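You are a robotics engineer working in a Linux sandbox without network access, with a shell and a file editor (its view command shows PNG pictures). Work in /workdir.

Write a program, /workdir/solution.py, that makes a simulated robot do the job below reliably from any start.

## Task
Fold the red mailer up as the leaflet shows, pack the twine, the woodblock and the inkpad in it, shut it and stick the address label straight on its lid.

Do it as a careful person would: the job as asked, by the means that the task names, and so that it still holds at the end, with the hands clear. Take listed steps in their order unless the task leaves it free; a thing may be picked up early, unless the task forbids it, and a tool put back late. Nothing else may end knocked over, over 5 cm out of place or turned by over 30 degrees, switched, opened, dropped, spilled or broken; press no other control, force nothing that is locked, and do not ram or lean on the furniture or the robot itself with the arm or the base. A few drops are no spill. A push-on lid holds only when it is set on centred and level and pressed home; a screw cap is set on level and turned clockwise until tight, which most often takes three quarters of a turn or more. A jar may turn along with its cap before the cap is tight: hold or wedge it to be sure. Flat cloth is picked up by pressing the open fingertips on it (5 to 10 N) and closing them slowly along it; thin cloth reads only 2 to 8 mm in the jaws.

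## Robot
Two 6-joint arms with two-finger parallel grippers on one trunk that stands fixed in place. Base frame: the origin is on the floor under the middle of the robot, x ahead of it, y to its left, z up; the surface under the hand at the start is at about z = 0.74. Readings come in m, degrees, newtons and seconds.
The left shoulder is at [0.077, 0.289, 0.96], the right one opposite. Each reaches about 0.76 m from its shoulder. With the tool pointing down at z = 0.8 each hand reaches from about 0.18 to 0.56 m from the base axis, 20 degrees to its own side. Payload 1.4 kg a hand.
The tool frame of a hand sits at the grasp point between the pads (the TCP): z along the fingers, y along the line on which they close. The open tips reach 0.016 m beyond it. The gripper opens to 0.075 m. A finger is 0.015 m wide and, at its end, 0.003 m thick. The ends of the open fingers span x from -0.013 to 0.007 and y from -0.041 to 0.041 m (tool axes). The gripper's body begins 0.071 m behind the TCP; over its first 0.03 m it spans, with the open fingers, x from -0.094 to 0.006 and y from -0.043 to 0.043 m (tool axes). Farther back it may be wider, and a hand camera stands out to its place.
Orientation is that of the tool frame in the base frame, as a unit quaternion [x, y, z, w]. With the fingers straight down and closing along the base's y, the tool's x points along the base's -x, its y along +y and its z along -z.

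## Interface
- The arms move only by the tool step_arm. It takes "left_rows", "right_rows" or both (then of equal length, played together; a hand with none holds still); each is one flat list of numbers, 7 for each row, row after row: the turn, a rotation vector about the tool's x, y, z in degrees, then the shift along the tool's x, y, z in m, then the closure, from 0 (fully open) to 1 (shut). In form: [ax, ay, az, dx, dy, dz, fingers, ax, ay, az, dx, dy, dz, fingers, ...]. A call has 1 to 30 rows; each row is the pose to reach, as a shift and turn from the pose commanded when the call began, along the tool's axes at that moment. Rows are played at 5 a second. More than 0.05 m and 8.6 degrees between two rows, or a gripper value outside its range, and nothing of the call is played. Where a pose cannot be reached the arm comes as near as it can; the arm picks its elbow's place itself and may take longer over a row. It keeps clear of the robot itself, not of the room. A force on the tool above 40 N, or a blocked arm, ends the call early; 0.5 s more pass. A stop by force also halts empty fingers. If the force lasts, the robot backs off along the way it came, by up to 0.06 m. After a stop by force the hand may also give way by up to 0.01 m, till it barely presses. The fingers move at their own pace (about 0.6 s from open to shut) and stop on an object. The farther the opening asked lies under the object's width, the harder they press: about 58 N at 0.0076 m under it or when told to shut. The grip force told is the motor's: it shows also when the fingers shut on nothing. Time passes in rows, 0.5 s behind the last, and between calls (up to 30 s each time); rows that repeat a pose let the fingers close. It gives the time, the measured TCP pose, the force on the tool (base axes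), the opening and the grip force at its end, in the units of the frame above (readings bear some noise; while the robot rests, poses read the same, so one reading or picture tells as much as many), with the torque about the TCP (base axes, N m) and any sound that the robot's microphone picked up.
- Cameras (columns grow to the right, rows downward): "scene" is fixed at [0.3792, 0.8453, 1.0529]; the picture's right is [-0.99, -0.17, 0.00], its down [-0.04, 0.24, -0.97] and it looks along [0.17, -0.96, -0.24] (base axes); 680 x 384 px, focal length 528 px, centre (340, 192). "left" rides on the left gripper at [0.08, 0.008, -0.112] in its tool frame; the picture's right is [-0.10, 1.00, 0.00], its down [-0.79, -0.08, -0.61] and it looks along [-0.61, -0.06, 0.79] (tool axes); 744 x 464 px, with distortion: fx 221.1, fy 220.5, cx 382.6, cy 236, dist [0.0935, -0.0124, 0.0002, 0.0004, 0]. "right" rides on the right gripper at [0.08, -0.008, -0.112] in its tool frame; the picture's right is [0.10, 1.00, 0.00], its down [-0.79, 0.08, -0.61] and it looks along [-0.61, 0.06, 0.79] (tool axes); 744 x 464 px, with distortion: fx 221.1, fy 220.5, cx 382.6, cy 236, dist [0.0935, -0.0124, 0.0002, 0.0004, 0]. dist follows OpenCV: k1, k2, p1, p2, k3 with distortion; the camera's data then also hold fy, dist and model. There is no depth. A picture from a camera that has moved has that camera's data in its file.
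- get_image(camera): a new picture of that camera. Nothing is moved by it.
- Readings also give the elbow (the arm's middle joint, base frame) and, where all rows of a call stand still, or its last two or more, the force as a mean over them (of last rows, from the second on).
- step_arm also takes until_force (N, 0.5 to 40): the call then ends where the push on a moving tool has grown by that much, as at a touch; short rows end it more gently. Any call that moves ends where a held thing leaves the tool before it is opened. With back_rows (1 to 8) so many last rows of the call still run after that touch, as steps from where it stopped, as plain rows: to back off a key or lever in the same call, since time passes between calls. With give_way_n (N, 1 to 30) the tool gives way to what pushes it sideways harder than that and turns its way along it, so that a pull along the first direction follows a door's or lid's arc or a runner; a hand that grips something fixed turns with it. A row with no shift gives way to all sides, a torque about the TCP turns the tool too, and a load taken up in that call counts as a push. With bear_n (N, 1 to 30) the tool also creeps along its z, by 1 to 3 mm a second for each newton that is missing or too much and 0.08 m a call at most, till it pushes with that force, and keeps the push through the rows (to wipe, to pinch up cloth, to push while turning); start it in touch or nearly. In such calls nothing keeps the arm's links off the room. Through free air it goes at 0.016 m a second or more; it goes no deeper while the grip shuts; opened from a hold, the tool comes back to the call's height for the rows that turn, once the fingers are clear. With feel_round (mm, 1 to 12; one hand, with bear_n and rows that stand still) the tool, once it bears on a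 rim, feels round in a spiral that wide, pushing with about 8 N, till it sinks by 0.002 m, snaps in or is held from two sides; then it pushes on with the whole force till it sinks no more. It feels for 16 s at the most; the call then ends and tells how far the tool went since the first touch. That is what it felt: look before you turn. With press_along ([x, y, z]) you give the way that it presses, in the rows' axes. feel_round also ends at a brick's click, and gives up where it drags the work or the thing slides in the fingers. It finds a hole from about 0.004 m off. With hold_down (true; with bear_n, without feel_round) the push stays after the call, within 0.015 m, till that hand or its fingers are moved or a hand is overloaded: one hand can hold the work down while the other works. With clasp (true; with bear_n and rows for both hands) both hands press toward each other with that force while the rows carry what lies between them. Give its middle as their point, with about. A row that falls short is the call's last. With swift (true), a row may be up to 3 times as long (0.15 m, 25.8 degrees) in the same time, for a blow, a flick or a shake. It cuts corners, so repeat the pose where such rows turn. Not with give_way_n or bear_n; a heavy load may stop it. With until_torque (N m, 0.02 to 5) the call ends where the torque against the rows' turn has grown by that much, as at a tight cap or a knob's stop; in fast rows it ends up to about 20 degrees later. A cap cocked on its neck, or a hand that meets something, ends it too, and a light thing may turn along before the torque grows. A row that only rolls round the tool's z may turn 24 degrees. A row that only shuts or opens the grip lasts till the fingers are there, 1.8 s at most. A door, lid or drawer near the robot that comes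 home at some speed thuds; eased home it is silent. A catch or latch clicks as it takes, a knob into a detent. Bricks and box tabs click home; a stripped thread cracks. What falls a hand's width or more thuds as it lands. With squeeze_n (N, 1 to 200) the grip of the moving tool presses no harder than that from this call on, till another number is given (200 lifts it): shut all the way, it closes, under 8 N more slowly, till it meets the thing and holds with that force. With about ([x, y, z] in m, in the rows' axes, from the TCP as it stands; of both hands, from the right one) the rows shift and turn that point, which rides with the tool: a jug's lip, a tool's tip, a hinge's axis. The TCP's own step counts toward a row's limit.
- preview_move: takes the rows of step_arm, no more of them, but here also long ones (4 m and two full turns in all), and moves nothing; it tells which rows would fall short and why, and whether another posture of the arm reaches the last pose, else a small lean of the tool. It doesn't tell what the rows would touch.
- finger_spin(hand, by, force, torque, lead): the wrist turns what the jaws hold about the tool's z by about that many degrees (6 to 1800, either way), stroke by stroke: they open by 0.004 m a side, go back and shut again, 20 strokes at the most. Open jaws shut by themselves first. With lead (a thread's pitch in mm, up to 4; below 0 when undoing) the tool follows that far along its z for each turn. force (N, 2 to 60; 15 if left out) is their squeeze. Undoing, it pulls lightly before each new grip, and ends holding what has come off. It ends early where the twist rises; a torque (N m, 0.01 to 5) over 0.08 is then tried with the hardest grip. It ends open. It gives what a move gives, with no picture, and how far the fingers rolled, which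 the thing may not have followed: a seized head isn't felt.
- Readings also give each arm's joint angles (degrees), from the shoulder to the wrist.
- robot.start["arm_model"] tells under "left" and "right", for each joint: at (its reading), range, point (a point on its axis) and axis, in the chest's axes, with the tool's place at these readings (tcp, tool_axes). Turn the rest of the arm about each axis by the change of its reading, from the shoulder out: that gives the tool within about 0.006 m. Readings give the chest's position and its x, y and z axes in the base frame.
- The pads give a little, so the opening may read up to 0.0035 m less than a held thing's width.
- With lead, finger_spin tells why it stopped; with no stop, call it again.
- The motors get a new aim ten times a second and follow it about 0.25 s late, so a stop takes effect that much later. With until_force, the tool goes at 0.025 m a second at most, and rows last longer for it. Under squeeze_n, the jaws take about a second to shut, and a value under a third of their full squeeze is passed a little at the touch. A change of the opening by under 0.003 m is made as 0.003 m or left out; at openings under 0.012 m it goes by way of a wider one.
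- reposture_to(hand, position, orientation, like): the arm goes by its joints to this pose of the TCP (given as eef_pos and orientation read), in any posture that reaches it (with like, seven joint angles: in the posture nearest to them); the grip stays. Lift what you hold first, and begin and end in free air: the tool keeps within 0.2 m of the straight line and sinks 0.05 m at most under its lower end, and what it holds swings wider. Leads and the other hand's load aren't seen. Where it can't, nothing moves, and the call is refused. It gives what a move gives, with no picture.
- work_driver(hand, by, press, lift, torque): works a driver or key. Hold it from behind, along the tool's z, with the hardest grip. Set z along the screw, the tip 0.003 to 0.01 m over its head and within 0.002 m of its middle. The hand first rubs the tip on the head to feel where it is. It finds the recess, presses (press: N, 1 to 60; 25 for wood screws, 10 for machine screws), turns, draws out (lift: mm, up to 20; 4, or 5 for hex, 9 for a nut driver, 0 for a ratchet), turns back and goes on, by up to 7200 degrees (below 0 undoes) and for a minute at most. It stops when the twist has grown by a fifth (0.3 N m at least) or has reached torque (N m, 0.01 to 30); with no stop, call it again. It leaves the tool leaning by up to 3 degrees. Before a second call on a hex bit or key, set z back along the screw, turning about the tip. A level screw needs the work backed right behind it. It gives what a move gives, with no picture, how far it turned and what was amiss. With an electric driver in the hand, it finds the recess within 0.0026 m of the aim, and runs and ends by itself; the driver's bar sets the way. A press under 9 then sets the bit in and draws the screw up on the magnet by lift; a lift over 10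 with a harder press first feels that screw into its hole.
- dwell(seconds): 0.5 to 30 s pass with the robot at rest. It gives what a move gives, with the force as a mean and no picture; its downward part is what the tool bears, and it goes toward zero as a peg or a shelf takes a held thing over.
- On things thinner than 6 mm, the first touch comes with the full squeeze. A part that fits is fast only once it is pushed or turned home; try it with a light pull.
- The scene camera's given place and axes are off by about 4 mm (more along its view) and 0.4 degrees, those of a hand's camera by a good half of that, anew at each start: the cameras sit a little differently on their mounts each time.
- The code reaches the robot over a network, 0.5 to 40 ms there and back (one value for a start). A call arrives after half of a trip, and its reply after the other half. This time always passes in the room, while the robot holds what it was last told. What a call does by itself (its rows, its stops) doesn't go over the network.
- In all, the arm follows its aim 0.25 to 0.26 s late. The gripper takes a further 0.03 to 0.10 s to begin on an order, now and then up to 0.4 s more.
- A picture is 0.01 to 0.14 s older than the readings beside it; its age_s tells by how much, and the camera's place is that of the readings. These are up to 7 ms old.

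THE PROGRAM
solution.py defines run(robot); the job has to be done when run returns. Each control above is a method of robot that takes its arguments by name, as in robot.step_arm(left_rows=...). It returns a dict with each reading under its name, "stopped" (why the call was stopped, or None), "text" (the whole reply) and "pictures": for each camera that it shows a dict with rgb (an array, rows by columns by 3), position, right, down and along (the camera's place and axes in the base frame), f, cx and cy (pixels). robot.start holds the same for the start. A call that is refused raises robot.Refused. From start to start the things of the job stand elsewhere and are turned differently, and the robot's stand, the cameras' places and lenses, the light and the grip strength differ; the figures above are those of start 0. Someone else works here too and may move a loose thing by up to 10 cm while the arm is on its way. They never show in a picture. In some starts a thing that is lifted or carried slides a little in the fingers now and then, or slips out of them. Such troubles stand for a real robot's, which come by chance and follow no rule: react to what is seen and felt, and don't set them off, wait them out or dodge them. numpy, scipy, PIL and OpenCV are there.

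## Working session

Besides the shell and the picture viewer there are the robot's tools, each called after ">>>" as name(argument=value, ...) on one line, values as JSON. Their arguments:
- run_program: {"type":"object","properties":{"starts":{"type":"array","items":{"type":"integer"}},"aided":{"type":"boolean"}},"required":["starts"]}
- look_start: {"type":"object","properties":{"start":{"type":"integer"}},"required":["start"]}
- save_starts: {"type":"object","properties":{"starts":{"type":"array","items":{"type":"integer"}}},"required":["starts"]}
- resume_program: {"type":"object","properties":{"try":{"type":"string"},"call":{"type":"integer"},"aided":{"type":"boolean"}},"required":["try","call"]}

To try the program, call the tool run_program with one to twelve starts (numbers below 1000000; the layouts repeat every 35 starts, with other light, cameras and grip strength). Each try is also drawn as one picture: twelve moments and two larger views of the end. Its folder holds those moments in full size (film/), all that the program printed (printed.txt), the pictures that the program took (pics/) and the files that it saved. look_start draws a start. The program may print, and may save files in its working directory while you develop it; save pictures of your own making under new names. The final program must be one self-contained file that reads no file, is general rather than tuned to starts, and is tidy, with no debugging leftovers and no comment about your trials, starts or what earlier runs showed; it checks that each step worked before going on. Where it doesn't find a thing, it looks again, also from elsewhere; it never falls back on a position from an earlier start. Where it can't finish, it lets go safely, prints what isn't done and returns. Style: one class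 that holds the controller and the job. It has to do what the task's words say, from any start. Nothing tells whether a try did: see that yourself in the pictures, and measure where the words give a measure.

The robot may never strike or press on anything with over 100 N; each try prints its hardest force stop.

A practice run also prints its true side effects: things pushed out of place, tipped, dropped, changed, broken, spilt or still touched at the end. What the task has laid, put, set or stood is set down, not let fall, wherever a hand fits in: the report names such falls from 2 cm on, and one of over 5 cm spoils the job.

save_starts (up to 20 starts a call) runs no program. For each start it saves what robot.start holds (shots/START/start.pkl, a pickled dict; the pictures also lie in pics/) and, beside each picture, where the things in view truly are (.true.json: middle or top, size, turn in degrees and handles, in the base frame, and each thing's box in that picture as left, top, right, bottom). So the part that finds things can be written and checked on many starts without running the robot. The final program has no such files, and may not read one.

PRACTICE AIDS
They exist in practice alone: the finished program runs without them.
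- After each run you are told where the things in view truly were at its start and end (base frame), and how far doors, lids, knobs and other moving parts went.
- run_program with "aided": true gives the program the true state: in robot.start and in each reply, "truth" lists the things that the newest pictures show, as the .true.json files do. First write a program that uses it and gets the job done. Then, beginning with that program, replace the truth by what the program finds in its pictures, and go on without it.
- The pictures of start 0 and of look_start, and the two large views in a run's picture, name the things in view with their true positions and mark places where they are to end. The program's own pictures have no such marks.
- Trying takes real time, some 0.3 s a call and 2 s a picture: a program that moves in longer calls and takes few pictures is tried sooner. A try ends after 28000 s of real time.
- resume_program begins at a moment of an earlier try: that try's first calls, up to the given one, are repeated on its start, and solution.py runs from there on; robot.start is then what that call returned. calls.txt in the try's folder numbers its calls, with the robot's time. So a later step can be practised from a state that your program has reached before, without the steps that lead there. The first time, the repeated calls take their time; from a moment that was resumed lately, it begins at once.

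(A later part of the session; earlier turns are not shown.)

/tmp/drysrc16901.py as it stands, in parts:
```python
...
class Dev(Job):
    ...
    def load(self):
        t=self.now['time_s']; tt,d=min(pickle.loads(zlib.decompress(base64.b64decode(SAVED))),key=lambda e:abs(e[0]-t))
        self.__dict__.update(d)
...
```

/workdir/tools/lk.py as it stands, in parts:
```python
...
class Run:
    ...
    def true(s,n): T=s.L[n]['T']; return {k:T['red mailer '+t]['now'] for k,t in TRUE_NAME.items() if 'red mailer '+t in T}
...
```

>>> run_program(starts=[593,580,594,573,588,628,615,575,586,567,561,590])

```text
start 593: the program ran to its end; ended at 747 s after 451 calls; force stops 2, the hardest at 56 N; side effects: none; picture: runs/113_start593/film.png
truly, at the start (base frame, m): red mailer middle [0.284, -0.236, 0.741], turned -103.0 degrees; twine middle [0.422, 0.032, 0.749], turned 81.0 degrees; red mailer inside top [0.288, -0.237, 0.743], turned -103.0 degrees; woodblock middle [0.305, 0.047, 0.749], turned 85.0 degrees; inkpad middle [0.477, -0.094, 0.749], turned -172.0 degrees; address label middle [0.079, -0.589, 0.815], turned -140.0 degrees; red mailer left inner wall middle [0.325, -0.059, 0.741], turned to 0.0 degrees (shut 90.0, open 0.0); red mailer left wall top middle [0.318, -0.09, 0.741], turned to 0.0 degrees (shut 90.0, open 0.0); red mailer left front ear middle [0.227, -0.11, 0.741], turned to -0.0 degrees (shut 90.0, open 0.0); red mailer left outer wall middle [0.311, -0.122, 0.741], turned to -0.0 degrees (shut 90.0, open 0.0); red mailer left back ear middle [0.391, -0.148, 0.741], turned to 0.0 degrees (shut 90.0, open 0.0); red mailer right outer wall middle [0.258, -0.351, 0.741], turned to -0.0 degrees (shut 90.0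, open 0.0); red mailer right wall top middle [0.25, -0.382, 0.741], turned to 0.0 degrees (shut 90.0, open 0.0); red mailer right front ear middle [0.177, -0.324, 0.741], turned to -0.0 degrees (shut 90.0, open 0.0); red mailer front wall middle [0.201, -0.217, 0.741], turned to 0.0 degrees (shut 90.0, open 0.0); red mailer right back ear middle [0.342, -0.362, 0.741], turned to 0.0 degrees (shut 90.0, open 0.0)
truly, at the end (base frame, m): red mailer middle [0.432, -0.058, 0.741], turned -105.0 degrees; twine middle [0.452, -0.084, 0.752], turned -133.0 degrees; red mailer inside top [0.436, -0.059, 0.743], turned -105.0 degrees; inkpad middle [0.255, -0.54, 0.749], turned 0.0 degrees; address label middle [0.079, -0.589, 0.815], turned -140.0 degrees; red mailer right lid wing middle [0.477, -0.172, 0.853], turned to -0.3 degrees (shut 90.0, open 0.0); red mailer right wall top middle [0.411, -0.141, 0.8], turned to 84.5 degrees (shut 90.0, open 0.0); red mailer right outer wall middle [0.41, -0.144, 0.771], turned to 89.5 degrees (shut 90.0, open 0.0); red mailer right inner wall middle [0.412, -0.137, 0.772], turned to 94.7 degrees (shut 90.0, open 0.0); leaflet middle [0.526, -0.513, 0.873], turned -137.0 degrees; red mailer tuck flap middle [0.522, -0.082, 0.93], turned to 1.2 degrees (shut 90.0, open 0.0); red mailer lid middle [0.502, -0.077, 0.853], turned to -14.6 degrees (shut 90.0, open 0.0); red mailer front wall middle [0.378, -0.044, 0.77], turned to 90.5 degrees (shut 90.0, open 0.0); red mailer back wall middle [0.487, -0.073, 0.771], turned to 89.3 degrees (shut 90.0, open 0.0); red mailer left wall top middle [0.454, 0.024, 0.8], turned to 85.3 degrees (shut 90.0, open 0.0); red mailer left outer wall middle [0.455, 0.027, 0.771], turned to 89.5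 degrees (shut 90.0, open 0.0)
truly, parts that move: red mailer left inner wall turns from 90 (shut) to 0 (open) degrees: 0 at the start, 0 to 100.5 on the way, 94 at the end; red mailer left wall top turns from 90 (shut) to 0 (open) degrees: 0 at the start, 0 to 99.1 on the way, 85.3 at the end; red mailer left front ear turns from 90 (shut) to 0 (open) degrees: -0 at the start, -49.2 to 163.6 on the way, 89.5 at the end; red mailer left outer wall turns from 90 (shut) to 0 (open) degrees: -0 at the start, -0 to 90.5 on the way, 89.5 at the end; red mailer left back ear turns from 90 (shut) to 0 (open) degrees: 0 at the start, -37.1 to 172 on the way, 89.5 at the end; red mailer right outer wall turns from 90 (shut) to 0 (open) degrees: -0 at the start, -1.8 to 90.6 on the way, 89.5 at the end; red mailer right wall top turns from 90 (shut) to 0 (open) degrees: 0 at the start, -0.4 to 98.3 on the way, 84.5 at the end; red mailer right front ear turns from 90 (shut) to 0 (open) degrees: -0 at the start, -49.2 to 169.2 on the way, 89.5 at the end
Stopped, as the woodblock is not to be seen. Not done: pack the woodblock, pack the inkpad, fold the wings, shut the lid, stick the label on.

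start 580: the program ran to its end; ended at 898 s after 552 calls; force stops 0; side effects: none; picture: runs/113_start580/film.png
truly, at the start (base frame, m): red mailer middle [0.342, -0.207, 0.741], turned -93.0 degrees; twine middle [0.48, 0.134, 0.749], turned -164.0 degrees; red mailer inside top [0.346, -0.207, 0.743], turned -93.0 degrees; woodblock middle [0.263, 0.134, 0.749], turned -42.0 degrees; inkpad middle [0.42, 0.067, 0.749], turned 165.0 degrees; address label middle [0.237, -0.465, 0.815], turned -110.0 degrees; red mailer right front ear middle [0.253, -0.313, 0.741], turned to -0.0 degrees (shut 90.0, open 0.0); red mailer front wall middle [0.257, -0.203, 0.741], turned to 0.0 degrees (shut 90.0, open 0.0); red mailer right outer wall middle [0.337, -0.324, 0.741], turned to -0.0 degrees (shut 90.0, open 0.0); red mailer right wall top middle [0.335, -0.356, 0.741], turned to 0.0 degrees (shut 90.0, open 0.0); red mailer right inner wall middle [0.334, -0.388, 0.741], turned to 0.0 degrees (shut 90.0, open 0.0); red mailer right back ear middle [0.421, -0.32, 0.741], turned to 0.0 degrees (shut 90.0, open 0.0); label feeder middle [0.277, -0.479, 0.777], turned -110.0 degrees; red mailer back wall middle [0.428, -0.211, 0.741], turned to -0.0 degrees (shut 90.0, open 0.0); red mailer left front ear middle [0.263, -0.093, 0.741], turned to -0.0 degrees (shut 90.0, open 0.0); red mailer left outer wall middle [0.347, -0.089, 0.741], turned to -0.0 degrees (shut 90.0, open 0.0)
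truly, at the end (base frame, m): red mailer middle [0.434, -0.034, 0.741], turned -85.0 degrees; address label middle [0.432, -0.054, 0.799], turned -85.0 degrees; label feeder middle [0.269, -0.475, 0.777], turned -111.0 degrees; red mailer right wall top middle [0.442, -0.119, 0.799], turned to 92.7 degrees (shut 90.0, open 0.0); red mailer right outer wall middle [0.443, -0.123, 0.771], turned to 89.5 degrees (shut 90.0, open 0.0); red mailer right inner wall middle [0.442, -0.115, 0.771], turned to 86.6 degrees (shut 90.0, open 0.0); red mailer left wall top middle [0.426, 0.05, 0.799], turned to 92.8 degrees (shut 90.0, open 0.0); red mailer left outer wall middle [0.426, 0.054, 0.771], turned to 89.5 degrees (shut 90.0, open 0.0); red mailer front wall middle [0.378, -0.04, 0.77], turned to 89.4 degrees (shut 90.0, open 0.0); red mailer tuck flap middle [0.381, -0.039, 0.769], turned to 88.0 degrees (shut 90.0, open 0.0); red mailer left inner wall middle [0.427, 0.047, 0.771], turned to 86.5 degrees (shut 90.0, open 0.0); red mailer lid middle [0.435, -0.034, 0.797], turned to 91.5 degrees (shut 90.0, open 0.0); red mailer left lid wing middle [0.428, 0.037, 0.776], turned to 103.2 degrees (shut 90.0, open 0.0); red mailer back wall middle [0.49, -0.029, 0.771], turned to 90.9 degrees (shut 90.0, open 0.0)
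truly, parts that move: red mailer right front ear turns from 90 (shut) to 0 (open) degrees: -0 at the start, -54.2 to 162.7 on the way, 89.5 at the end; red mailer front wall turns from 90 (shut) to 0 (open) degrees: 0 at the start, 0 to 155.8 on the way, 89.4 at the end; red mailer right outer wall turns from 90 (shut) to 0 (open) degrees: -0 at the start, -0.1 to 90.5 on the way, 89.5 at the end; red mailer right wall top turns from 90 (shut) to 0 (open) degrees: 0 at the start, 0 to 99.3 on the way, 92.7 at the end; red mailer right inner wall turns from 90 (shut) to 0 (open) degrees: 0 at the start, 0 to 110.1 on the way, 86.6 at the end; red mailer right back ear turns from 90 (shut) to 0 (open) degrees: 0 at the start, -46.1 to 161.3 on the way, 89.5 at the end; red mailer back wall turns from 90 (shut) to 0 (open) degrees: -0 at the start, -0.1 to 153.1 on the way, 90.9 at the end; red mailer left front ear turns from 90 (shut) to 0 (open) degrees: -0 at the start, -54.2 to 164.1 on the way, 89.5 at the end

start 594: the program ran to its end; ended at 781 s after 488 calls; force stops 0; side effects: none; picture: runs/113_start594/film.png
truly, at the start (base frame, m): red mailer middle [0.516, -0.219, 0.741], turned -36.0 degrees; twine middle [0.466, 0.079, 0.749], turned -114.0 degrees; red mailer inside top [0.518, -0.216, 0.743], turned -36.0 degrees; woodblock middle [0.345, 0.054, 0.749], turned 92.0 degrees; inkpad middle [0.404, 0.145, 0.749], turned -178.0 degrees; address label middle [0.316, -0.516, 0.815], turned -77.0 degrees; red mailer left front ear middle [0.377, -0.223, 0.741], turned to -0.0 degrees (shut 90.0, open 0.0); red mailer front wall middle [0.466, -0.288, 0.741], turned to 0.0 degrees (shut 90.0, open 0.0); red mailer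 left wall top middle [0.394, -0.131, 0.741], turned to 0.0 degrees (shut 90.0, open 0.0); red mailer left inner wall middle [0.368, -0.113, 0.741], turned to 0.0 degrees (shut 90.0, open 0.0); red mailer left outer wall middle [0.42, -0.15, 0.741], turned to -0.0 degrees (shut 90.0, open 0.0); label feeder middle [0.358, -0.506, 0.777], turned -77.0 degrees; red mailer left back ear middle [0.476, -0.086, 0.741], turned to 0.0 degrees (shut 90.0, open 0.0); red mailer right front ear middle [0.555, -0.351, 0.741], turned to -0.0 degrees (shut 90.0, open 0.0); red mailer back wall middle [0.566, -0.149, 0.741], turned to -0.0 degrees (shut 90.0, open 0.0); red mailer right outer wall middle [0.611, -0.288, 0.741], turned to -0.0 degrees (shut 90.0, open 0.0)
truly, at the end (base frame, m): address label middle [0.439, -0.041, 0.799], turned -85.0 degrees; label feeder middle [0.358, -0.506, 0.777], turned -77.0 degrees; red mailer right wall top middle [0.45, -0.105, 0.8], turned to 85.4 degrees (shut 90.0, open 0.0); red mailer right outer wall middle [0.45, -0.108, 0.771], turned to 89.5 degrees (shut 90.0, open 0.0); red mailer right inner wall middle [0.449, -0.101, 0.772], turned to 93.9 degrees (shut 90.0, open 0.0); red mailer left wall top middle [0.433, 0.065, 0.8], turned to 85.1 degrees (shut 90.0, open 0.0); red mailer right lid wing middle [0.449, -0.092, 0.776], turned to 102.2 degrees (shut 90.0, open 0.0); red mailer left outer wall middle [0.433, 0.068, 0.771], turned to 89.5 degrees (shut 90.0, open 0.0); red mailer left inner wall middle [0.433, 0.061, 0.772], turned to 94.1 degrees (shut 90.0, open 0.0); red mailer left lid wing middle [0.435, 0.052, 0.776], turned to 103.3 degrees (shut 90.0, open 0.0); red mailer front wall middle [0.385, -0.025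, 0.77], turned to 89.4 degrees (shut 90.0, open 0.0); red mailer tuck flap middle [0.388, -0.025, 0.769], turned to 88.0 degrees (shut 90.0, open 0.0); red mailer lid middle [0.442, -0.02, 0.797], turned to 91.5 degrees (shut 90.0, open 0.0); red mailer back wall middle [0.497, -0.014, 0.771], turned to 90.9 degrees (shut 90.0, open 0.0)
truly, parts that move: red mailer left front ear turns from 90 (shut) to 0 (open) degrees: -0 at the start, -37.7 to 160.2 on the way, 89.5 at the end; red mailer front wall turns from 90 (shut) to 0 (open) degrees: 0 at the start, 0 to 151.2 on the way, 89.4 at the end; red mailer left wall top turns from 90 (shut) to 0 (open) degrees: 0 at the start, 0 to 99.1 on the way, 85.1 at the end; red mailer left inner wall turns from 90 (shut) to 0 (open) degrees: 0 at the start, 0 to 111.3 on the way, 94.1 at the end; red mailer left outer wall turns from 90 (shut) to 0 (open) degrees: -0 at the start, -0 to 90.4 on the way, 89.5 at the end; red mailer left back ear turns from 90 (shut) to 0 (open) degrees: 0 at the start, -19.3 to 172 on the way, 89.5 at the end; red mailer right front ear turns from 90 (shut) to 0 (open) degrees: -0 at the start, -37.7 to 166 on the way, 89.6 at the end; red mailer back wall turns from 90 (shut) to 0 (open) degrees: -0 at the start, -0.1 to 152.9 on the way, 90.9 at the end

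start 573: the program ran to its end; ended at 678 s after 440 calls; force stops 0; side effects: none; picture: runs/113_start573/film.png
truly, at the start (base frame, m): red mailer middle [0.286, -0.145, 0.741], turned -119.0 degrees; twine middle [0.538, -0.024, 0.749], turned -108.0 degrees; red mailer inside top [0.289, -0.147, 0.743], turned -119.0 degrees; woodblock middle [0.368, 0.106, 0.749], turned 52.0 degrees; inkpad middle [0.442, 0.084, 0.749], turned -92.0 degrees; address label middle [0.349, -0.437, 0.815], turned -123.0 degrees; red mailer right back ear middle [0.307, -0.282, 0.741], turned to 0.0 degrees (shut 90.0, open 0.0); red mailer right lid wing middle [0.388, -0.313, 0.741], turned to 0.0 degrees (shut 90.0, open 0.0); label feeder middle [0.385, -0.461, 0.777], turned -123.0 degrees; red mailer right outer wall middle [0.23, -0.248, 0.741], turned to -0.0 degrees (shut 90.0, open 0.0); red mailer right wall top middle [0.214, -0.277, 0.741], turned to 0.0 degrees (shut 90.0, open 0.0); red mailer back wall middle [0.361, -0.186, 0.741], turned to -0.0 degrees (shut 90.0, open 0.0); red mailer right inner wall middle [0.199, -0.305, 0.741], turned to 0.0 degrees (shut 90.0, open 0.0); red mailer lid middle [0.435, -0.226, 0.741], turned to -0.0 degrees (shut 90.0, open 0.0); red mailer tuck flap middle [0.505, -0.265, 0.741], turned to -0.0 degrees (shut 90.0, open 0.0); red mailer left lid wing middle [0.482, -0.141, 0.741], turned to 0.0 degrees (shut 90.0, open 0.0)
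truly, at the end (base frame, m): red mailer middle [0.411, 0.086, 0.741], turned -73.0 degrees; twine middle [0.419, 0.067, 0.752], turned -51.0 degrees; red mailer inside top [0.415, 0.087, 0.743], turned -73.0 degrees; woodblock middle [0.384, 0.111, 0.752], turned 19.0 degrees; inkpad middle [0.382, 0.051, 0.752], turned 17.0 degrees; address label middle [0.349, -0.437, 0.815], turned -123.0 degrees; red mailer left lid wing middle [0.421, 0.164, 0.854], turned to 103.5 degrees (shut 90.0, open 0.0); red mailer left wall top middle [0.387, 0.168, 0.8], turned to 85.1 degrees (shut 90.0, open 0.0); red mailer left outer wall middle [0.386, 0.171, 0.771], turned to 89.5 degrees (shut 90.0, open 0.0); red mailer left inner wall middle [0.388, 0.164, 0.772], turned to 94.2 degrees (shut 90.0, open 0.0); label feeder middle [0.385, -0.461, 0.777], turned -123.0 degrees; red mailer tuck flap middle [0.455, 0.099, 0.934], turned to 1.5 degrees (shut 90.0, open 0.0); red mailer lid middle [0.461, 0.101, 0.854], turned to 3.2 degrees (shut 90.0, open 0.0); red mailer front wall middle [0.357, 0.07, 0.77], turned to 89.9 degrees (shut 90.0, open 0.0); red mailer back wall middle [0.465, 0.102, 0.771], turned to 90.6 degrees (shut 90.0, open 0.0); red mailer right lid wing middle [0.483, 0.006, 0.855], turned to 15.8 degrees (shut 90.0, open 0.0)
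truly, parts that move: red mailer right back ear turns from 90 (shut) to 0 (open) degrees: 0 at the start, -47.9 to 163.6 on the way, 89.5 at the end; red mailer right lid wing turns from 90 (shut) to 0 (open) degrees: 0 at the start, -25.8 to 20.7 on the way, 15.8 at the end; red mailer right outer wall turns from 90 (shut) to 0 (open) degrees: -0 at the start, -0 to 90.5 on the way, 89.6 at the end; red mailer right wall top turns from 90 (shut) to 0 (open) degrees: 0 at the start, -0.5 to 99.2 on the way, 83.5 at the end; red mailer back wall turns from 90 (shut) to 0 (open) degrees: -0 at the start, -0.1 to 153.7 on the way, 90.6 at the end; red mailer right inner wall turns from 90 (shut) to 0 (open) degrees: 0 at the start, 0 to 111.2 on the way, 95.8 at the end; red mailer lid turns from 90 (shut) to 0 (open) degrees: -0 at the start, -39.1 to 10.2 on the way, 3.2 at the end; red mailer tuck flap turns from 90 (shut) to 0 (open) degrees: -0 at the start, -19.6 to 32.4 on the way, 1.5 at the end
Stopped, as the right wing would not fold. Not done: fold the wings, shut the lid, stick the label on.

start 588: the program ran to its end; ended at 805 s after 512 calls; force stops 0; side effects: none; picture: runs/113_start588/film.png
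truly, at the start (base frame, m): red mailer middle [0.441, -0.16, 0.741], turned -82.0 degrees; twine middle [0.634, 0.035, 0.749], turned 131.0 degrees; red mailer inside top [0.445, -0.159, 0.743], turned -82.0 degrees; woodblock middle [0.477, 0.134, 0.749], turned 166.0 degrees; inkpad middle [0.361, 0.178, 0.749], turned -108.0 degrees; address label middle [0.54, -0.388, 0.815], turned -119.0 degrees; red mailer right front ear middle [0.374, -0.28, 0.741], turned to -0.0 degrees (shut 90.0, open 0.0); red mailer right inner wall middle [0.468, -0.339, 0.741], turned to 0.0 degrees (shut 90.0, open 0.0); red mailer right wall top middle [0.463, -0.308, 0.741], turned to 0.0 degrees (shut 90.0, open 0.0); red mailer right outer wall middle [0.458, -0.276, 0.741], turned to -0.0 degrees (shut 90.0, open 0.0); label feeder middle [0.578, -0.41, 0.777], turned -119.0 degrees; red mailer front wall middle [0.357, -0.172, 0.741], turned to 0.0 degrees (shut 90.0, open 0.0); folded red t-shirt middle [0.495, -0.745, 0.771], turned -89.0 degrees; folded red t-shirt middle [0.505, -0.741, 0.75], turned -91.0 degrees
truly, at the end (base frame, m): red mailer middle [0.438, -0.003, 0.741], turned -67.0 degrees; address label middle [0.444, -0.018, 0.799], turned -67.0 degrees; red mailer left wall top middle [0.405, 0.076, 0.799], turned to 91.4 degrees (shut 90.0, open 0.0); red mailer left outer wall middle [0.403, 0.079, 0.771], turned to 89.5 degrees (shut 90.0, open 0.0); red mailer left inner wall middle [0.406, 0.072, 0.771], turned to 87.9 degrees (shut 90.0, open 0.0); red mailer right wall top middle [0.472, -0.081, 0.799], turned to 92.9 degrees (shut 90.0, open 0.0); red mailer left lid wing middle [0.41, 0.064, 0.776], turned to 103.1 degrees (shut 90.0,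 open 0.0); label feeder middle [0.578, -0.41, 0.777], turned -120.0 degrees; red mailer right outer wall middle [0.473, -0.084, 0.771], turned to 89.5 degrees (shut 90.0, open 0.0); red mailer right inner wall middle [0.47, -0.078, 0.771], turned to 86.4 degrees (shut 90.0, open 0.0); red mailer right lid wing middle [0.467, -0.069, 0.776], turned to 101.8 degrees (shut 90.0, open 0.0); red mailer front wall middle [0.386, -0.025, 0.77], turned to 89.4 degrees (shut 90.0, open 0.0); red mailer tuck flap middle [0.389, -0.024, 0.769], turned to 88.0 degrees (shut 90.0, open 0.0); red mailer lid middle [0.439, -0.002, 0.797], turned to 91.5 degrees (shut 90.0, open 0.0); red mailer back wall middle [0.49, 0.019, 0.771], turned to 90.9 degrees (shut 90.0, open 0.0)
truly, parts that move: red mailer right front ear turns from 90 (shut) to 0 (open) degrees: -0 at the start, -55 to 166 on the way, 89.5 at the end; red mailer right inner wall turns from 90 (shut) to 0 (open) degrees: 0 at the start, 0 to 108.8 on the way, 86.4 at the end; red mailer right wall top turns from 90 (shut) to 0 (open) degrees: 0 at the start, 0 to 99.4 on the way, 92.9 at the end; red mailer right outer wall turns from 90 (shut) to 0 (open) degrees: -0 at the start, -0 to 90.5 on the way, 89.5 at the end; red mailer front wall turns from 90 (shut) to 0 (open) degrees: 0 at the start, 0 to 155.9 on the way, 89.4 at the end; red mailer left inner wall turns from 90 (shut) to 0 (open) degrees: 0 at the start, 0 to 104.5 on the way, 87.9 at the end; red mailer left wall top turns from 90 (shut) to 0 (open) degrees: 0 at the start, 0 to 99.1 on the way, 91.4 at the end; red mailer right back ear turns from 90 (shut) to 0 (open) degrees: 0 at the start, -43.5 to 160.5 on the way, 89.5 at the end

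start 628: the program ran to its end; ended at 790 s after 449 calls; force stops 4, the hardest at 53 N; side effects: none; picture: runs/113_start628/film.png
truly, at the start (base frame, m): red mailer middle [0.284, -0.236, 0.741], turned -103.0 degrees; twine middle [0.422, 0.033, 0.749], turned 81.0 degrees; red mailer inside top [0.288, -0.237, 0.743], turned -103.0 degrees; woodblock middle [0.305, 0.047, 0.749], turned 85.0 degrees; inkpad middle [0.477, -0.094, 0.749], turned -172.0 degrees; red mailer right wall top middle [0.251, -0.382, 0.741], turned to 0.0 degrees (shut 90.0, open 0.0); red mailer right outer wall middle [0.258, -0.351, 0.741], turned to -0.0 degrees (shut 90.0, open 0.0); red mailer left inner wall middle [0.325, -0.059, 0.741], turned to 0.0 degrees (shut 90.0, open 0.0); red mailer left wall top middle [0.318, -0.09, 0.741], turned to 0.0 degrees (shut 90.0, open 0.0); red mailer right inner wall middle [0.243, -0.413, 0.741], turned to 0.0 degrees (shut 90.0, open 0.0); red mailer left front ear middle [0.227, -0.11, 0.741], turned to -0.0 degrees (shut 90.0, open 0.0); red mailer right back ear middle [0.342, -0.362, 0.741], turned to 0.0 degrees (shut 90.0, open 0.0); red mailer left outer wall middle [0.311, -0.122, 0.741], turned to -0.0 degrees (shut 90.0, open 0.0); red mailer right front ear middle [0.178, -0.324, 0.741], turned to -0.0 degrees (shut 90.0, open 0.0); red mailer back wall middle [0.368, -0.256, 0.741], turned to -0.0 degrees (shut 90.0, open 0.0); red mailer left back ear middle [0.391, -0.148, 0.741], turned to 0.0 degrees (shut 90.0, open 0.0)
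truly, at the end (base frame, m): red mailer middle [0.433, -0.058, 0.741], turned -105.0 degrees; twine middle [0.454, -0.084, 0.752], turned -133.0 degrees; red mailer inside top [0.437, -0.059, 0.743], turned -105.0 degrees; red mailer right lid wing middle [0.478, -0.172, 0.853], turned to -0.4 degrees (shut 90.0, open 0.0); red mailer right wall top middle [0.412, -0.141, 0.8], turned to 83.2 degrees (shut 90.0, open 0.0); red mailer right outer wall middle [0.411, -0.144, 0.771], turned to 89.5 degrees (shut 90.0, open 0.0); red mailer right front ear middle [0.381, -0.133, 0.769], turned to 89.5 degrees (shut 90.0, open 0.0); red mailer right inner wall middle [0.413, -0.137, 0.772], turned to 96.1 degrees (shut 90.0, open 0.0); red mailer right back ear middle [0.443, -0.149, 0.769], turned to 89.5 degrees (shut 90.0, open 0.0); red mailer tuck flap middle [0.522, -0.082, 0.93], turned to 1.5 degrees (shut 90.0, open 0.0); red mailer lid middle [0.503, -0.076, 0.853], turned to -14.4 degrees (shut 90.0, open 0.0); leaflet middle [0.538, -0.541, 0.873], turned -138.0 degrees; red mailer front wall middle [0.379, -0.044, 0.77], turned to 90.1 degrees (shut 90.0, open 0.0); red mailer back wall middle [0.488, -0.073, 0.771], turned to 89.3 degrees (shut 90.0, open 0.0); red mailer left wall top middle [0.455, 0.024, 0.8], turned to 87.3 degrees (shut 90.0, open 0.0); red mailer left outer wall middle [0.456, 0.027, 0.771], turned to 89.5 degrees (shut 90.0, open 0.0)
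truly, parts that move: red mailer right wall top turns from 90 (shut) to 0 (open) degrees: 0 at the start, 0 to 98.8 on the way, 83.2 at the end; red mailer right outer wall turns from 90 (shut) to 0 (open) degrees: -0 at the start, -1.7 to 90.5 on the way, 89.5 at the end; red mailer left inner wall turns from 90 (shut) to 0 (open) degrees: 0 at the start, 0 to 100.9 on the way, 92 at the end; red mailer left wall top turns from 90 (shut) to 0 (open) degrees: 0 at the start, 0 to 99 on the way, 87.3 at the end; red mailer right inner wall turns from 90 (shut) to 0 (open) degrees: 0 at the start, 0 to 110.1 on the way, 96.1 at the end; red mailer left front ear turns from 90 (shut) to 0 (open) degrees: -0 at the start, -23.8 to 163.6 on the way, 89.5 at the end; red mailer right back ear turns from 90 (shut) to 0 (open) degrees: 0 at the start, -40 to 164.2 on the way, 89.5 at the end; red mailer left outer wall turns from 90 (shut) to 0 (open) degrees: -0 at the start, -0 to 90.5 on the way, 89.5 at the end
Stopped, as the woodblock is not to be seen. Not done: pack the woodblock, pack the inkpad, fold the wings, shut the lid, stick the label on.

start 615: the program ran to its end; ended at 868 s after 529 calls; force stops 0; side effects: none; picture: runs/113_start615/film.png
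truly, at the start (base frame, m): red mailer middle [0.342, -0.207, 0.741], turned -93.0 degrees; twine middle [0.48, 0.134, 0.749], turned -164.0 degrees; red mailer inside top [0.346, -0.207, 0.743], turned -93.0 degrees; woodblock middle [0.263, 0.134, 0.749], turned -42.0 degrees; inkpad middle [0.42, 0.067, 0.749], turned 165.0 degrees; address label middle [0.237, -0.465, 0.815], turned -110.0 degrees; red mailer left inner wall middle [0.35, -0.025, 0.741], turned to 0.0 degrees (shut 90.0, open 0.0); red mailer left wall top middle [0.349, -0.057, 0.741], turned to 0.0 degrees (shut 90.0, open 0.0); red mailer left front ear middle [0.263, -0.093, 0.741], turned to -0.0 degrees (shut 90.0, open 0.0); red mailer left outer wall middle [0.347, -0.089, 0.741], turned to -0.0 degrees (shut 90.0, open 0.0); red mailer front wall middle [0.257, -0.203, 0.741], turned to 0.0 degrees (shut 90.0, open 0.0); red mailer right outer wall middle [0.337, -0.324, 0.741], turned to -0.0 degrees (shut 90.0, open 0.0); red mailer right front ear middle [0.253, -0.313, 0.741], turned to -0.0 degrees (shut 90.0, open 0.0); red mailer back wall middle [0.428, -0.211, 0.741], turned to -0.0 degrees (shut 90.0, open 0.0); red mailer right wall top middle [0.335, -0.356, 0.741], turned to 0.0 degrees (shut 90.0, open 0.0); red mailer left back ear middle [0.431, -0.101, 0.741], turned to 0.0 degrees (shut 90.0, open 0.0)
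truly, at the end (base frame, m): red mailer middle [0.434, -0.033, 0.741], turned -55.0 degrees; address label middle [0.441, -0.049, 0.799], turned -56.0 degrees; label feeder middle [0.296, -0.486, 0.777], turned -111.0 degrees; red mailer right wall top middle [0.483, -0.102, 0.799], turned to 92.3 degrees (shut 90.0, open 0.0); red mailer front wall middle [0.388, -0.066, 0.77], turned to 89.4 degrees (shut 90.0, open 0.0); red mailer tuck flap middle [0.39, -0.064, 0.769], turned to 88.0 degrees (shut 90.0, open 0.0); red mailer left wall top middle [0.385, 0.037, 0.8], turned to 90.4 degrees (shut 90.0, open 0.0); red mailer right outer wall middle [0.485, -0.105, 0.771], turned to 89.5 degrees (shut 90.0, open 0.0); red mailer right inner wall middle [0.481, -0.099, 0.771], turned to 87.0 degrees (shut 90.0, open 0.0); red mailer left outer wall middle [0.383, 0.039, 0.771], turned to 89.5 degrees (shut 90.0, open 0.0); red mailer left inner wall middle [0.387, 0.034, 0.771], turned to 88.9 degrees (shut 90.0, open 0.0); red mailer left lid wing middle [0.393, 0.026, 0.776], turned to 103.2 degrees (shut 90.0, open 0.0); red mailer lid middle [0.434, -0.032, 0.797], turned to 91.5 degrees (shut 90.0, open 0.0); red mailer back wall middle [0.48, 0.0, 0.771], turned to 90.9 degrees (shut 90.0, open 0.0)
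truly, parts that move: red mailer left inner wall turns from 90 (shut) to 0 (open) degrees: 0 at the start, 0 to 107.6 on the way, 88.9 at the end; red mailer left wall top turns from 90 (shut) to 0 (open) degrees: 0 at the start, 0 to 98.9 on the way, 90.4 at the end; red mailer left front ear turns from 90 (shut) to 0 (open) degrees: -0 at the start, -57.8 to 164.4 on the way, 89.5 at the end; red mailer left outer wall turns from 90 (shut) to 0 (open) degrees: -0 at the start, -0.1 to 90.5 on the way, 89.5 at the end; red mailer front wall turns from 90 (shut) to 0 (open) degrees: 0 at the start, 0 to 156.9 on the way, 89.4 at the end; red mailer right outer wall turns from 90 (shut) to 0 (open) degrees: -0 at the start, -0 to 90.5 on the way, 89.5 at the end; red mailer right front ear turns from 90 (shut) to 0 (open) degrees: -0 at the start, -57.8 to 163.6 on the way, 89.5 at the end; red mailer back wall turns from 90 (shut) to 0 (open) degrees: -0 at the start, -0.1 to 152 on the way, 90.9 at the end

start 575: the program ran to its end; ended at 825 s after 509 calls; force stops 0; side effects: none; picture: runs/113_start575/film.png
truly, at the start (base frame, m): red mailer middle [0.325, -0.111, 0.741], turned -71.0 degrees; twine middle [0.537, 0.232, 0.749], turned 7.0 degrees; red mailer inside top [0.329, -0.109, 0.743], turned -71.0 degrees; woodblock middle [0.221, 0.208, 0.749], turned -35.0 degrees; inkpad middle [0.409, 0.165, 0.749], turned -168.0 degrees; address label middle [0.356, -0.436, 0.815], turned -98.0 degrees; red mailer front wall middle [0.245, -0.139, 0.741], turned to 0.0 degrees (shut 90.0, open 0.0); red mailer back wall middle [0.406, -0.082, 0.741], turned to -0.0 degrees (shut 90.0, open 0.0); red mailer right outer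 wall middle [0.364, -0.222, 0.741], turned to -0.0 degrees (shut 90.0, open 0.0); red mailer right front ear middle [0.282, -0.242, 0.741], turned to -0.0 degrees (shut 90.0, open 0.0); red mailer left outer wall middle [0.286, 0.0, 0.741], turned to -0.0 degrees (shut 90.0, open 0.0); red mailer right wall top middle [0.375, -0.252, 0.741], turned to 0.0 degrees (shut 90.0, open 0.0); red mailer left front ear middle [0.209, -0.035, 0.741], turned to -0.0 degrees (shut 90.0, open 0.0); red mailer left inner wall middle [0.265, 0.061, 0.741], turned to 0.0 degrees (shut 90.0, open 0.0); red mailer right back ear middle [0.441, -0.187, 0.741], turned to 0.0 degrees (shut 90.0, open 0.0); red mailer left back ear middle [0.368, 0.021, 0.741], turned to 0.0 degrees (shut 90.0, open 0.0)
truly, at the end (base frame, m): red mailer middle [0.432, -0.005, 0.741], turned -55.0 degrees; address label middle [0.439, -0.023, 0.799], turned -55.0 degrees; label feeder middle [0.399, -0.442, 0.777], turned -98.0 degrees; red mailer left wall top middle [0.383, 0.064, 0.799], turned to 91.6 degrees (shut 90.0, open 0.0); red mailer left outer wall middle [0.382, 0.067, 0.771], turned to 89.5 degrees (shut 90.0, open 0.0); red mailer left inner wall middle [0.386, 0.061, 0.771], turned to 87.7 degrees (shut 90.0, open 0.0); red mailer left lid wing middle [0.391, 0.054, 0.776], turned to 103.2 degrees (shut 90.0, open 0.0); red mailer right wall top middle [0.481, -0.075, 0.8], turned to 90.2 degrees (shut 90.0, open 0.0); red mailer front wall middle [0.386, -0.038, 0.77], turned to 89.4 degrees (shut 90.0, open 0.0); red mailer right outer wall middle [0.483, -0.078, 0.771], turned to 89.5 degrees (shut 90.0, open 0.0); red mailer tuck flap middle [0.388, -0.036, 0.769], turned to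 88.0 degrees (shut 90.0, open 0.0); red mailer right inner wall middle [0.479, -0.072, 0.771], turned to 89.1 degrees (shut 90.0, open 0.0); red mailer right lid wing middle [0.475, -0.064, 0.776], turned to 102.0 degrees (shut 90.0, open 0.0); red mailer lid middle [0.433, -0.005, 0.797], turned to 91.5 degrees (shut 90.0, open 0.0); red mailer back wall middle [0.478, 0.027, 0.771], turned to 90.9 degrees (shut 90.0, open 0.0); folded red t-shirt middle [0.345, -0.645, 0.771], turned -89.0 degrees
truly, parts that move: red mailer front wall turns from 90 (shut) to 0 (open) degrees: 0 at the start, 0 to 152 on the way, 89.4 at the end; red mailer back wall turns from 90 (shut) to 0 (open) degrees: -0 at the start, -0.1 to 153.6 on the way, 90.9 at the end; red mailer right outer wall turns from 90 (shut) to 0 (open) degrees: -0 at the start, -0 to 90.4 on the way, 89.5 at the end; red mailer right front ear turns from 90 (shut) to 0 (open) degrees: -0 at the start, -40.7 to 164.8 on the way, 89.5 at the end; red mailer left outer wall turns from 90 (shut) to 0 (open) degrees: -0 at the start, -0 to 90.5 on the way, 89.5 at the end; red mailer right wall top turns from 90 (shut) to 0 (open) degrees: 0 at the start, 0 to 99.1 on the way, 90.2 at the end; red mailer left front ear turns from 90 (shut) to 0 (open) degrees: -0 at the start, -40.7 to 162.7 on the way, 89.5 at the end; red mailer left inner wall turns from 90 (shut) to 0 (open) degrees: 0 at the start, 0 to 110.3 on the way, 87.7 at the end

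start 586: the program ran to its end; ended at 858 s after 522 calls; force stops 0; side effects: none; picture: runs/113_start586/film.png
truly, at the start (base frame, m): red mailer middle [0.421, 0.083, 0.741], turned -61.0 degrees; twine middle [0.221, 0.311, 0.749], turned 142.0 degrees; red mailer inside top [0.424, 0.085, 0.743], turned -61.0 degrees; woodblock middle [0.43, 0.366, 0.749], turned 90.0 degrees; inkpad middle [0.431, 0.291, 0.749], turned -20.0 degrees; address label middle [0.505, -0.259, 0.815], turned -63.0 degrees; red mailer left inner wall middle [0.332, 0.241, 0.741], turned to 0.0 degrees (shut 90.0, open 0.0); red mailer left wall top middle [0.347, 0.213, 0.741], turned to 0.0 degrees (shut 90.0, open 0.0); red mailer left outer wall middle [0.363, 0.185, 0.741], turned to -0.0 degrees (shut 90.0, open 0.0); red mailer left front ear middle [0.293, 0.137, 0.741], turned to -0.0 degrees (shut 90.0, open 0.0); red mailer front wall middle [0.346, 0.041, 0.741], turned to 0.0 degrees (shut 90.0, open 0.0); red mailer left back ear middle [0.44, 0.22, 0.741], turned to 0.0 degrees (shut 90.0, open 0.0); red mailer right front ear middle [0.401, -0.054, 0.741], turned to -0.0 degrees (shut 90.0, open 0.0); red mailer left lid wing middle [0.521, 0.252, 0.741], turned to 0.0 degrees (shut 90.0, open 0.0); red mailer right outer wall middle [0.478, -0.02, 0.741], turned to -0.0 degrees (shut 90.0, open 0.0); red mailer back wall middle [0.495, 0.125, 0.741], turned to -0.0 degrees (shut 90.0, open 0.0)
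truly, at the end (base frame, m): red mailer middle [0.438, -0.015, 0.741], turned -55.0 degrees; address label middle [0.447, -0.029, 0.799], turned -56.0 degrees; label feeder middle [0.544, -0.239, 0.777], turned -63.0 degrees; folded red t-shirt middle [0.395, -0.545, 0.771], turned -89.0 degrees; red mailer left wall top middle [0.39, 0.055, 0.799], turned to 92.8 degrees (shut 90.0, open 0.0); folded red t-shirt middle [0.405, -0.54, 0.75], turned -91.0 degrees; red mailer left outer wall middle [0.388, 0.057, 0.771], turned to 89.5 degrees (shut 90.0, open 0.0); red mailer right wall top middle [0.487, -0.085, 0.8], turned to 88.4 degrees (shut 90.0, open 0.0); red mailer left inner wall middle [0.392, 0.051, 0.771], turned to 86.5 degrees (shut 90.0, open 0.0); red mailer left lid wing middle [0.398, 0.044, 0.776], turned to 103.3 degrees (shut 90.0, open 0.0); red mailer front wall middle [0.392, -0.048, 0.77], turned to 89.4 degrees (shut 90.0, open 0.0); red mailer tuck flap middle [0.394, -0.046, 0.769], turned to 88.0 degrees (shut 90.0, open 0.0); red mailer right outer wall middle [0.489, -0.088, 0.771], turned to 89.5 degrees (shut 90.0, open 0.0); red mailer right inner wall middle [0.485, -0.082, 0.771], turned to 90.9 degrees (shut 90.0, open 0.0); red mailer right lid wing middle [0.481, -0.074, 0.776], turned to 102.2 degrees (shut 90.0, open 0.0); red mailer lid middle [0.439, -0.015, 0.797], turned to 91.5 degrees (shut 90.0, open 0.0)
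truly, parts that move: red mailer left inner wall turns from 90 (shut) to 0 (open) degrees: 0 at the start, 0 to 103.4 on the way, 86.5 at the end; red mailer left wall top turns from 90 (shut) to 0 (open) degrees: 0 at the start, 0 to 98.9 on the way, 92.8 at the end; red mailer left outer wall turns from 90 (shut) to 0 (open) degrees: -0 at the start, -0 to 90.5 on the way, 89.5 at the end; red mailer left front ear turns from 90 (shut) to 0 (open) degrees: -0 at the start, -56.1 to 162.2 on the way, 89.5 at the end; red mailer front wall turns from 90 (shut) to 0 (open) degrees: 0 at the start, 0 to 156.1 on the way, 89.4 at the end; red mailer left back ear turns from 90 (shut) to 0 (open) degrees: 0 at the start, -46 to 172 on the way, 89.5 at the end; red mailer right front ear turns from 90 (shut) to 0 (open) degrees: -0 at the start, -56.1 to 165.7 on the way, 89.5 at the end; red mailer left lid wing turns from 90 (shut) to 0 (open) degrees: 0 at the start, -0.7 to 172 on the way, 103.3 at the end

start 567: the program ran to its end; ended at 718 s after 453 calls; force stops 0; side effects: none; picture: runs/113_start567/film.png
truly, at the start (base frame, m): red mailer middle [0.518, -0.2, 0.741], turned 38.0 degrees; twine middle [0.707, 0.089, 0.749], turned -27.0 degrees; red mailer inside top [0.516, -0.197, 0.743], turned 38.0 degrees; woodblock middle [0.548, 0.237, 0.749], turned 62.0 degrees; inkpad middle [0.65, 0.207, 0.749], turned 66.0 degrees; address label middle [0.68, -0.42, 0.815], turned -129.0 degrees; red mailer left back ear middle [0.38, -0.201, 0.741], turned to 0.0 degrees (shut 90.0, open 0.0); red mailer left lid wing middle [0.336, -0.126, 0.741], turned to 0.0 degrees (shut 90.0, open 0.0); red mailer left wall top middle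 [0.4, -0.292, 0.741], turned to 0.0 degrees (shut 90.0, open 0.0); red mailer left outer wall middle [0.426, -0.272, 0.741], turned to -0.0 degrees (shut 90.0, open 0.0); red mailer left inner wall middle [0.375, -0.312, 0.741], turned to 0.0 degrees (shut 90.0, open 0.0); red mailer back wall middle [0.466, -0.132, 0.741], turned to -0.0 degrees (shut 90.0, open 0.0); red mailer lid middle [0.414, -0.066, 0.741], turned to -0.0 degrees (shut 90.0, open 0.0); red mailer left front ear middle [0.484, -0.334, 0.741], turned to -0.0 degrees (shut 90.0, open 0.0); red mailer tuck flap middle [0.364, -0.003, 0.741], turned to -0.0 degrees (shut 90.0, open 0.0); red mailer front wall middle [0.571, -0.267, 0.741], turned to 0.0 degrees (shut 90.0, open 0.0)
truly, at the end (base frame, m): address label middle [0.467, -0.001, 0.799], turned -92.0 degrees; red mailer left wall top middle [0.462, 0.107, 0.8], turned to 84.7 degrees (shut 90.0, open 0.0); red mailer left outer wall middle [0.462, 0.11, 0.771], turned to 89.5 degrees (shut 90.0, open 0.0); red mailer left inner wall middle [0.462, 0.103, 0.772], turned to 94.5 degrees (shut 90.0, open 0.0); red mailer left lid wing middle [0.463, 0.094, 0.776], turned to 103.3 degrees (shut 90.0, open 0.0); red mailer right wall top middle [0.465, -0.064, 0.8], turned to 82.6 degrees (shut 90.0, open 0.0); red mailer right outer wall middle [0.465, -0.067, 0.771], turned to 89.6 degrees (shut 90.0, open 0.0); red mailer right inner wall middle [0.465, -0.06, 0.772], turned to 96.6 degrees (shut 90.0, open 0.0); red mailer front wall middle [0.407, 0.021, 0.77], turned to 89.4 degrees (shut 90.0, open 0.0); red mailer tuck flap middle [0.41, 0.021, 0.769], turned to 88.0 degrees (shut 90.0, open 0.0); red mailer right lid wing middle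 [0.465, -0.051, 0.776], turned to 102.0 degrees (shut 90.0, open 0.0); red mailer lid middle [0.464, 0.022, 0.797], turned to 91.5 degrees (shut 90.0, open 0.0); red mailer back wall middle [0.52, 0.023, 0.771], turned to 90.9 degrees (shut 90.0, open 0.0)
truly, parts that move: red mailer left back ear turns from 90 (shut) to 0 (open) degrees: 0 at the start, -13.7 to 172 on the way, 89.5 at the end; red mailer left lid wing turns from 90 (shut) to 0 (open) degrees: 0 at the start, 0 to 172 on the way, 103.3 at the end; red mailer left wall top turns from 90 (shut) to 0 (open) degrees: 0 at the start, 0 to 99 on the way, 84.7 at the end; red mailer left outer wall turns from 90 (shut) to 0 (open) degrees: -0 at the start, -0 to 90.5 on the way, 89.5 at the end; red mailer left inner wall turns from 90 (shut) to 0 (open) degrees: 0 at the start, 0 to 104.8 on the way, 94.5 at the end; red mailer back wall turns from 90 (shut) to 0 (open) degrees: -0 at the start, -0.1 to 149.7 on the way, 90.9 at the end; red mailer lid turns from 90 (shut) to 0 (open) degrees: -0 at the start, -32.8 to 91.5 on the way, 91.5 at the end; red mailer left front ear turns from 90 (shut) to 0 (open) degrees: -0 at the start, -38.5 to 162.4 on the way, 89.5 at the end

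start 561: the program ran to its end; ended at 808 s after 521 calls; force stops 1, the hardest at 40 N; side effects: none; picture: runs/113_start561/film.png
truly, at the start (base frame, m): red mailer middle [0.52, -0.024, 0.741], turned 70.0 degrees; twine middle [0.355, 0.202, 0.749], turned -174.0 degrees; red mailer inside top [0.516, -0.023, 0.743], turned 70.0 degrees; woodblock middle [0.506, 0.26, 0.749], turned 132.0 degrees; inkpad middle [0.313, 0.294, 0.749], turned 155.0 degrees; address label middle [0.379, -0.312, 0.815], turned -119.0 degrees; red mailer right lid wing middle [0.394, 0.126, 0.741], turned to 0.0 degrees (shut 90.0, open 0.0); red mailer left lid wing middle [0.327, -0.058, 0.741], turned to 0.0 degrees (shut 90.0, open 0.0); red mailer tuck flap middle [0.286, 0.061, 0.741], turned to -0.0 degrees (shut 90.0, open 0.0); red mailer right back ear middle [0.479, 0.108, 0.741], turned to 0.0 degrees (shut 90.0, open 0.0); red mailer lid middle [0.361, 0.034, 0.741], turned to -0.0 degrees (shut 90.0, open 0.0); red mailer left back ear middle [0.404, -0.099, 0.741], turned to 0.0 degrees (shut 90.0, open 0.0); red mailer back wall middle [0.44, 0.005, 0.741], turned to -0.0 degrees (shut 90.0, open 0.0); red mailer right wall top middle [0.571, 0.117, 0.741], turned to 0.0 degrees (shut 90.0, open 0.0); red mailer right outer wall middle [0.56, 0.086, 0.741], turned to -0.0 degrees (shut 90.0, open 0.0); red mailer right inner wall middle [0.582, 0.147, 0.741], turned to 0.0 degrees (shut 90.0, open 0.0)
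truly, at the end (base frame, m): address label middle [0.443, -0.033, 0.799], turned -96.0 degrees; label feeder middle [0.417, -0.333, 0.777], turned -119.0 degrees; red mailer right wall top middle [0.434, -0.095, 0.8], turned to 83.7 degrees (shut 90.0, open 0.0); red mailer right outer wall middle [0.434, -0.098, 0.771], turned to 89.6 degrees (shut 90.0, open 0.0); red mailer left wall top middle [0.449, 0.075, 0.8], turned to 87.6 degrees (shut 90.0, open 0.0); red mailer right inner wall middle [0.434, -0.091, 0.772], turned to 95.5 degrees (shut 90.0, open 0.0); red mailer right lid wing middle [0.436, -0.082, 0.776], turned to 102.1 degrees (shut 90.0, open 0.0); red mailer left outer wall middle [0.449, 0.079, 0.771], turned to 89.5 degrees (shut 90.0, open 0.0); red mailer left inner wall middle [0.448, 0.071, 0.771], turned to 91.7 degrees (shut 90.0, open 0.0); red mailer left lid wing middle [0.448, 0.062, 0.776], turned to 103.3 degrees (shut 90.0, open 0.0); folded red t-shirt middle [0.445, -0.595, 0.771], turned -89.0 degrees; red mailer lid middle [0.442, -0.01, 0.797], turned to 91.5 degrees (shut 90.0, open 0.0); folded red t-shirt middle [0.455, -0.591, 0.75], turned -91.0 degrees; red mailer front wall middle [0.385, -0.005, 0.77], turned to 89.4 degrees (shut 90.0, open 0.0); red mailer tuck flap middle [0.388, -0.005, 0.769], turned to 88.0 degrees (shut 90.0, open 0.0); red mailer back wall middle [0.497, -0.014, 0.771], turned to 90.9 degrees (shut 90.0, open 0.0)
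truly, parts that move: red mailer right lid wing turns from 90 (shut) to 0 (open) degrees: 0 at the start, -1.4 to 172 on the way, 102.1 at the end; red mailer left lid wing turns from 90 (shut) to 0 (open) degrees: 0 at the start, 0 to 172 on the way, 103.3 at the end; red mailer tuck flap turns from 90 (shut) to 0 (open) degrees: -0 at the start, -21.3 to 116 on the way, 88 at the end; red mailer right back ear turns from 90 (shut) to 0 (open) degrees: 0 at the start, -58.1 to 166.5 on the way, 89.5 at the end; red mailer lid turns from 90 (shut) to 0 (open) degrees: -0 at the start, -38.8 to 91.5 on the way, 91.5 at the end; red mailer left back ear turns from 90 (shut) to 0 (open) degrees: 0 at the start, -58.1 to 172 on the way, 89.5 at the end; red mailer back wall turns from 90 (shut) to 0 (open) degrees: -0 at the start, -0.1 to 156.5 on the way, 90.9 at the end; red mailer right wall top turns from 90 (shut) to 0 (open) degrees: 0 at the start, 0 to 99.6 on the way, 83.7 at the end

start 590: the program ran to its end; ended at 791 s after 515 calls; force stops 0; side effects: none; picture: runs/113_start590/film.png
truly, at the start (base frame, m): red mailer middle [0.467, -0.101, 0.741], turned 160.0 degrees; twine middle [0.611, 0.224, 0.749], turned -46.0 degrees; red mailer inside top [0.466, -0.105, 0.743], turned 160.0 degrees; woodblock middle [0.297, 0.094, 0.749], turned -105.0 degrees; inkpad middle [0.461, 0.079, 0.749], turned -75.0 degrees; address label middle [0.597, -0.316, 0.815], turned -93.0 degrees; red mailer right back ear middle [0.335, -0.143, 0.741], turned to 0.0 degrees (shut 90.0, open 0.0); red mailer right lid wing middle [0.317, -0.228, 0.741], turned to 0.0 degrees (shut 90.0, open 0.0); red mailer back wall middle [0.438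, -0.182, 0.741], turned to -0.0 degrees (shut 90.0, open 0.0); red mailer lid middle [0.409, -0.261, 0.741], turned to -0.0 degrees (shut 90.0, open 0.0); red mailer right outer wall middle [0.357, -0.061, 0.741], turned to -0.0 degrees (shut 90.0, open 0.0); red mailer right wall top middle [0.327, -0.05, 0.741], turned to 0.0 degrees (shut 90.0, open 0.0); red mailer right front ear middle [0.393, 0.015, 0.741], turned to -0.0 degrees (shut 90.0, open 0.0); red mailer tuck flap middle [0.382, -0.336, 0.741], turned to -0.0 degrees (shut 90.0, open 0.0); red mailer right inner wall middle [0.297, -0.039, 0.741], turned to 0.0 degrees (shut 90.0, open 0.0); red mailer left lid wing middle [0.501, -0.295, 0.741], turned to 0.0 degrees (shut 90.0, open 0.0)
truly, at the end (base frame, m): red mailer middle [0.441, -0.008, 0.741], turned -88.0 degrees; address label middle [0.442, -0.024, 0.799], turned -89.0 degrees; red mailer right wall top middle [0.444, -0.093, 0.8], turned to 82.1 degrees (shut 90.0, open 0.0); red mailer left wall top middle [0.438, 0.078, 0.8], turned to 85.9 degrees (shut 90.0, open 0.0); red mailer right outer wall middle [0.444, -0.096, 0.771], turned to 89.6 degrees (shut 90.0, open 0.0); red mailer right inner wall middle [0.443, -0.089, 0.772], turned to 97.1 degrees (shut 90.0, open 0.0); red mailer left inner wall middle [0.439, 0.074, 0.771], turned to 93.4 degrees (shut 90.0, open 0.0); red mailer left lid wing middle [0.439, 0.064, 0.776], turned to 103.3 degrees (shut 90.0, open 0.0); red mailer front wall middle [0.384, -0.009, 0.77], turned to 89.4 degrees (shut 90.0, open 0.0); red mailer tuck flap middle [0.387, -0.009, 0.769], turned to 88.0 degrees (shut 90.0, open 0.0); red mailer lid middle [0.442, -0.008, 0.797], turned to 91.5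 degrees (shut 90.0, open 0.0); label feeder middle [0.64, -0.319, 0.777], turned -93.0 degrees; red mailer back wall middle [0.497, -0.006, 0.771], turned to 90.9 degrees (shut 90.0, open 0.0); folded red t-shirt middle [0.445, -0.695, 0.771], turned -89.0 degrees; folded red t-shirt middle [0.455, -0.691, 0.75], turned -91.0 degrees
truly, parts that move: red mailer right back ear turns from 90 (shut) to 0 (open) degrees: 0 at the start, -32.6 to 158.9 on the way, 89.5 at the end; red mailer right lid wing turns from 90 (shut) to 0 (open) degrees: 0 at the start, -0.7 to 172 on the way, 102.1 at the end; red mailer back wall turns from 90 (shut) to 0 (open) degrees: -0 at the start, -0.1 to 149.7 on the way, 90.9 at the end; red mailer lid turns from 90 (shut) to 0 (open) degrees: -0 at the start, -32.7 to 91.5 on the way, 91.5 at the end; red mailer right outer wall turns from 90 (shut) to 0 (open) degrees: -0 at the start, -0 to 90.5 on the way, 89.6 at the end; red mailer right wall top turns from 90 (shut) to 0 (open) degrees: 0 at the start, -0.1 to 98.5 on the way, 82.1 at the end; red mailer right front ear turns from 90 (shut) to 0 (open) degrees: -0 at the start, -50.4 to 164 on the way, 89.5 at the end; red mailer tuck flap turns from 90 (shut) to 0 (open) degrees: -0 at the start, -18.1 to 116 on the way, 88 at the end
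```

```bash
cd /workdir; cat tools/pics.py; for r in 593 628; do echo == $r; grep -n -i "stop" runs/113_start$r/calls.txt | cut -c1-220; done; python3 - <<'E'
import json,glob
for f in glob.glob('/workdir/shots/33/pics/*.true.json'):
    for t in json.load(open(f)):
        if 'leaflet' in t['name'] or 'feeder' in t['name']: print(t)
E
grep -h -o "leaflet middle[^;]*" -r runs/*start{33,68,103,138,173,558}/*.txt 2>/dev/null | sort | uniq -c
```

```text
import sys, os
r = sys.argv[1]; t0 = float(sys.argv[2]) if len(sys.argv) > 2 else 0; t1 = float(sys.argv[3]) if len(sys.argv) > 3 else 1e9
pics = sorted((f for f in os.listdir(r + '/pics') if f.endswith('png')), key=lambda f: int(f.split('_')[0]))[3:]
k = 0; out = []
for l in open(r + '/calls.txt'):
    n, t, _, name = l.split()[:4]
    s = None
    if name == 'get_image': s = pics[k][:-4] if k < len(pics) else '?'; k += 1
    elif name == 'reposture_to': s = 'STOP'
    if s and t0 <= float(t) <= t1: out.append(f'{n}@{float(t):.0f}:{s}')
print(' '.join(out))
== 593
== 628Traceback (most recent call last):
  File "<stdin>", line 4, in <module>
TypeError: string indices must be integers, not 'str'
```

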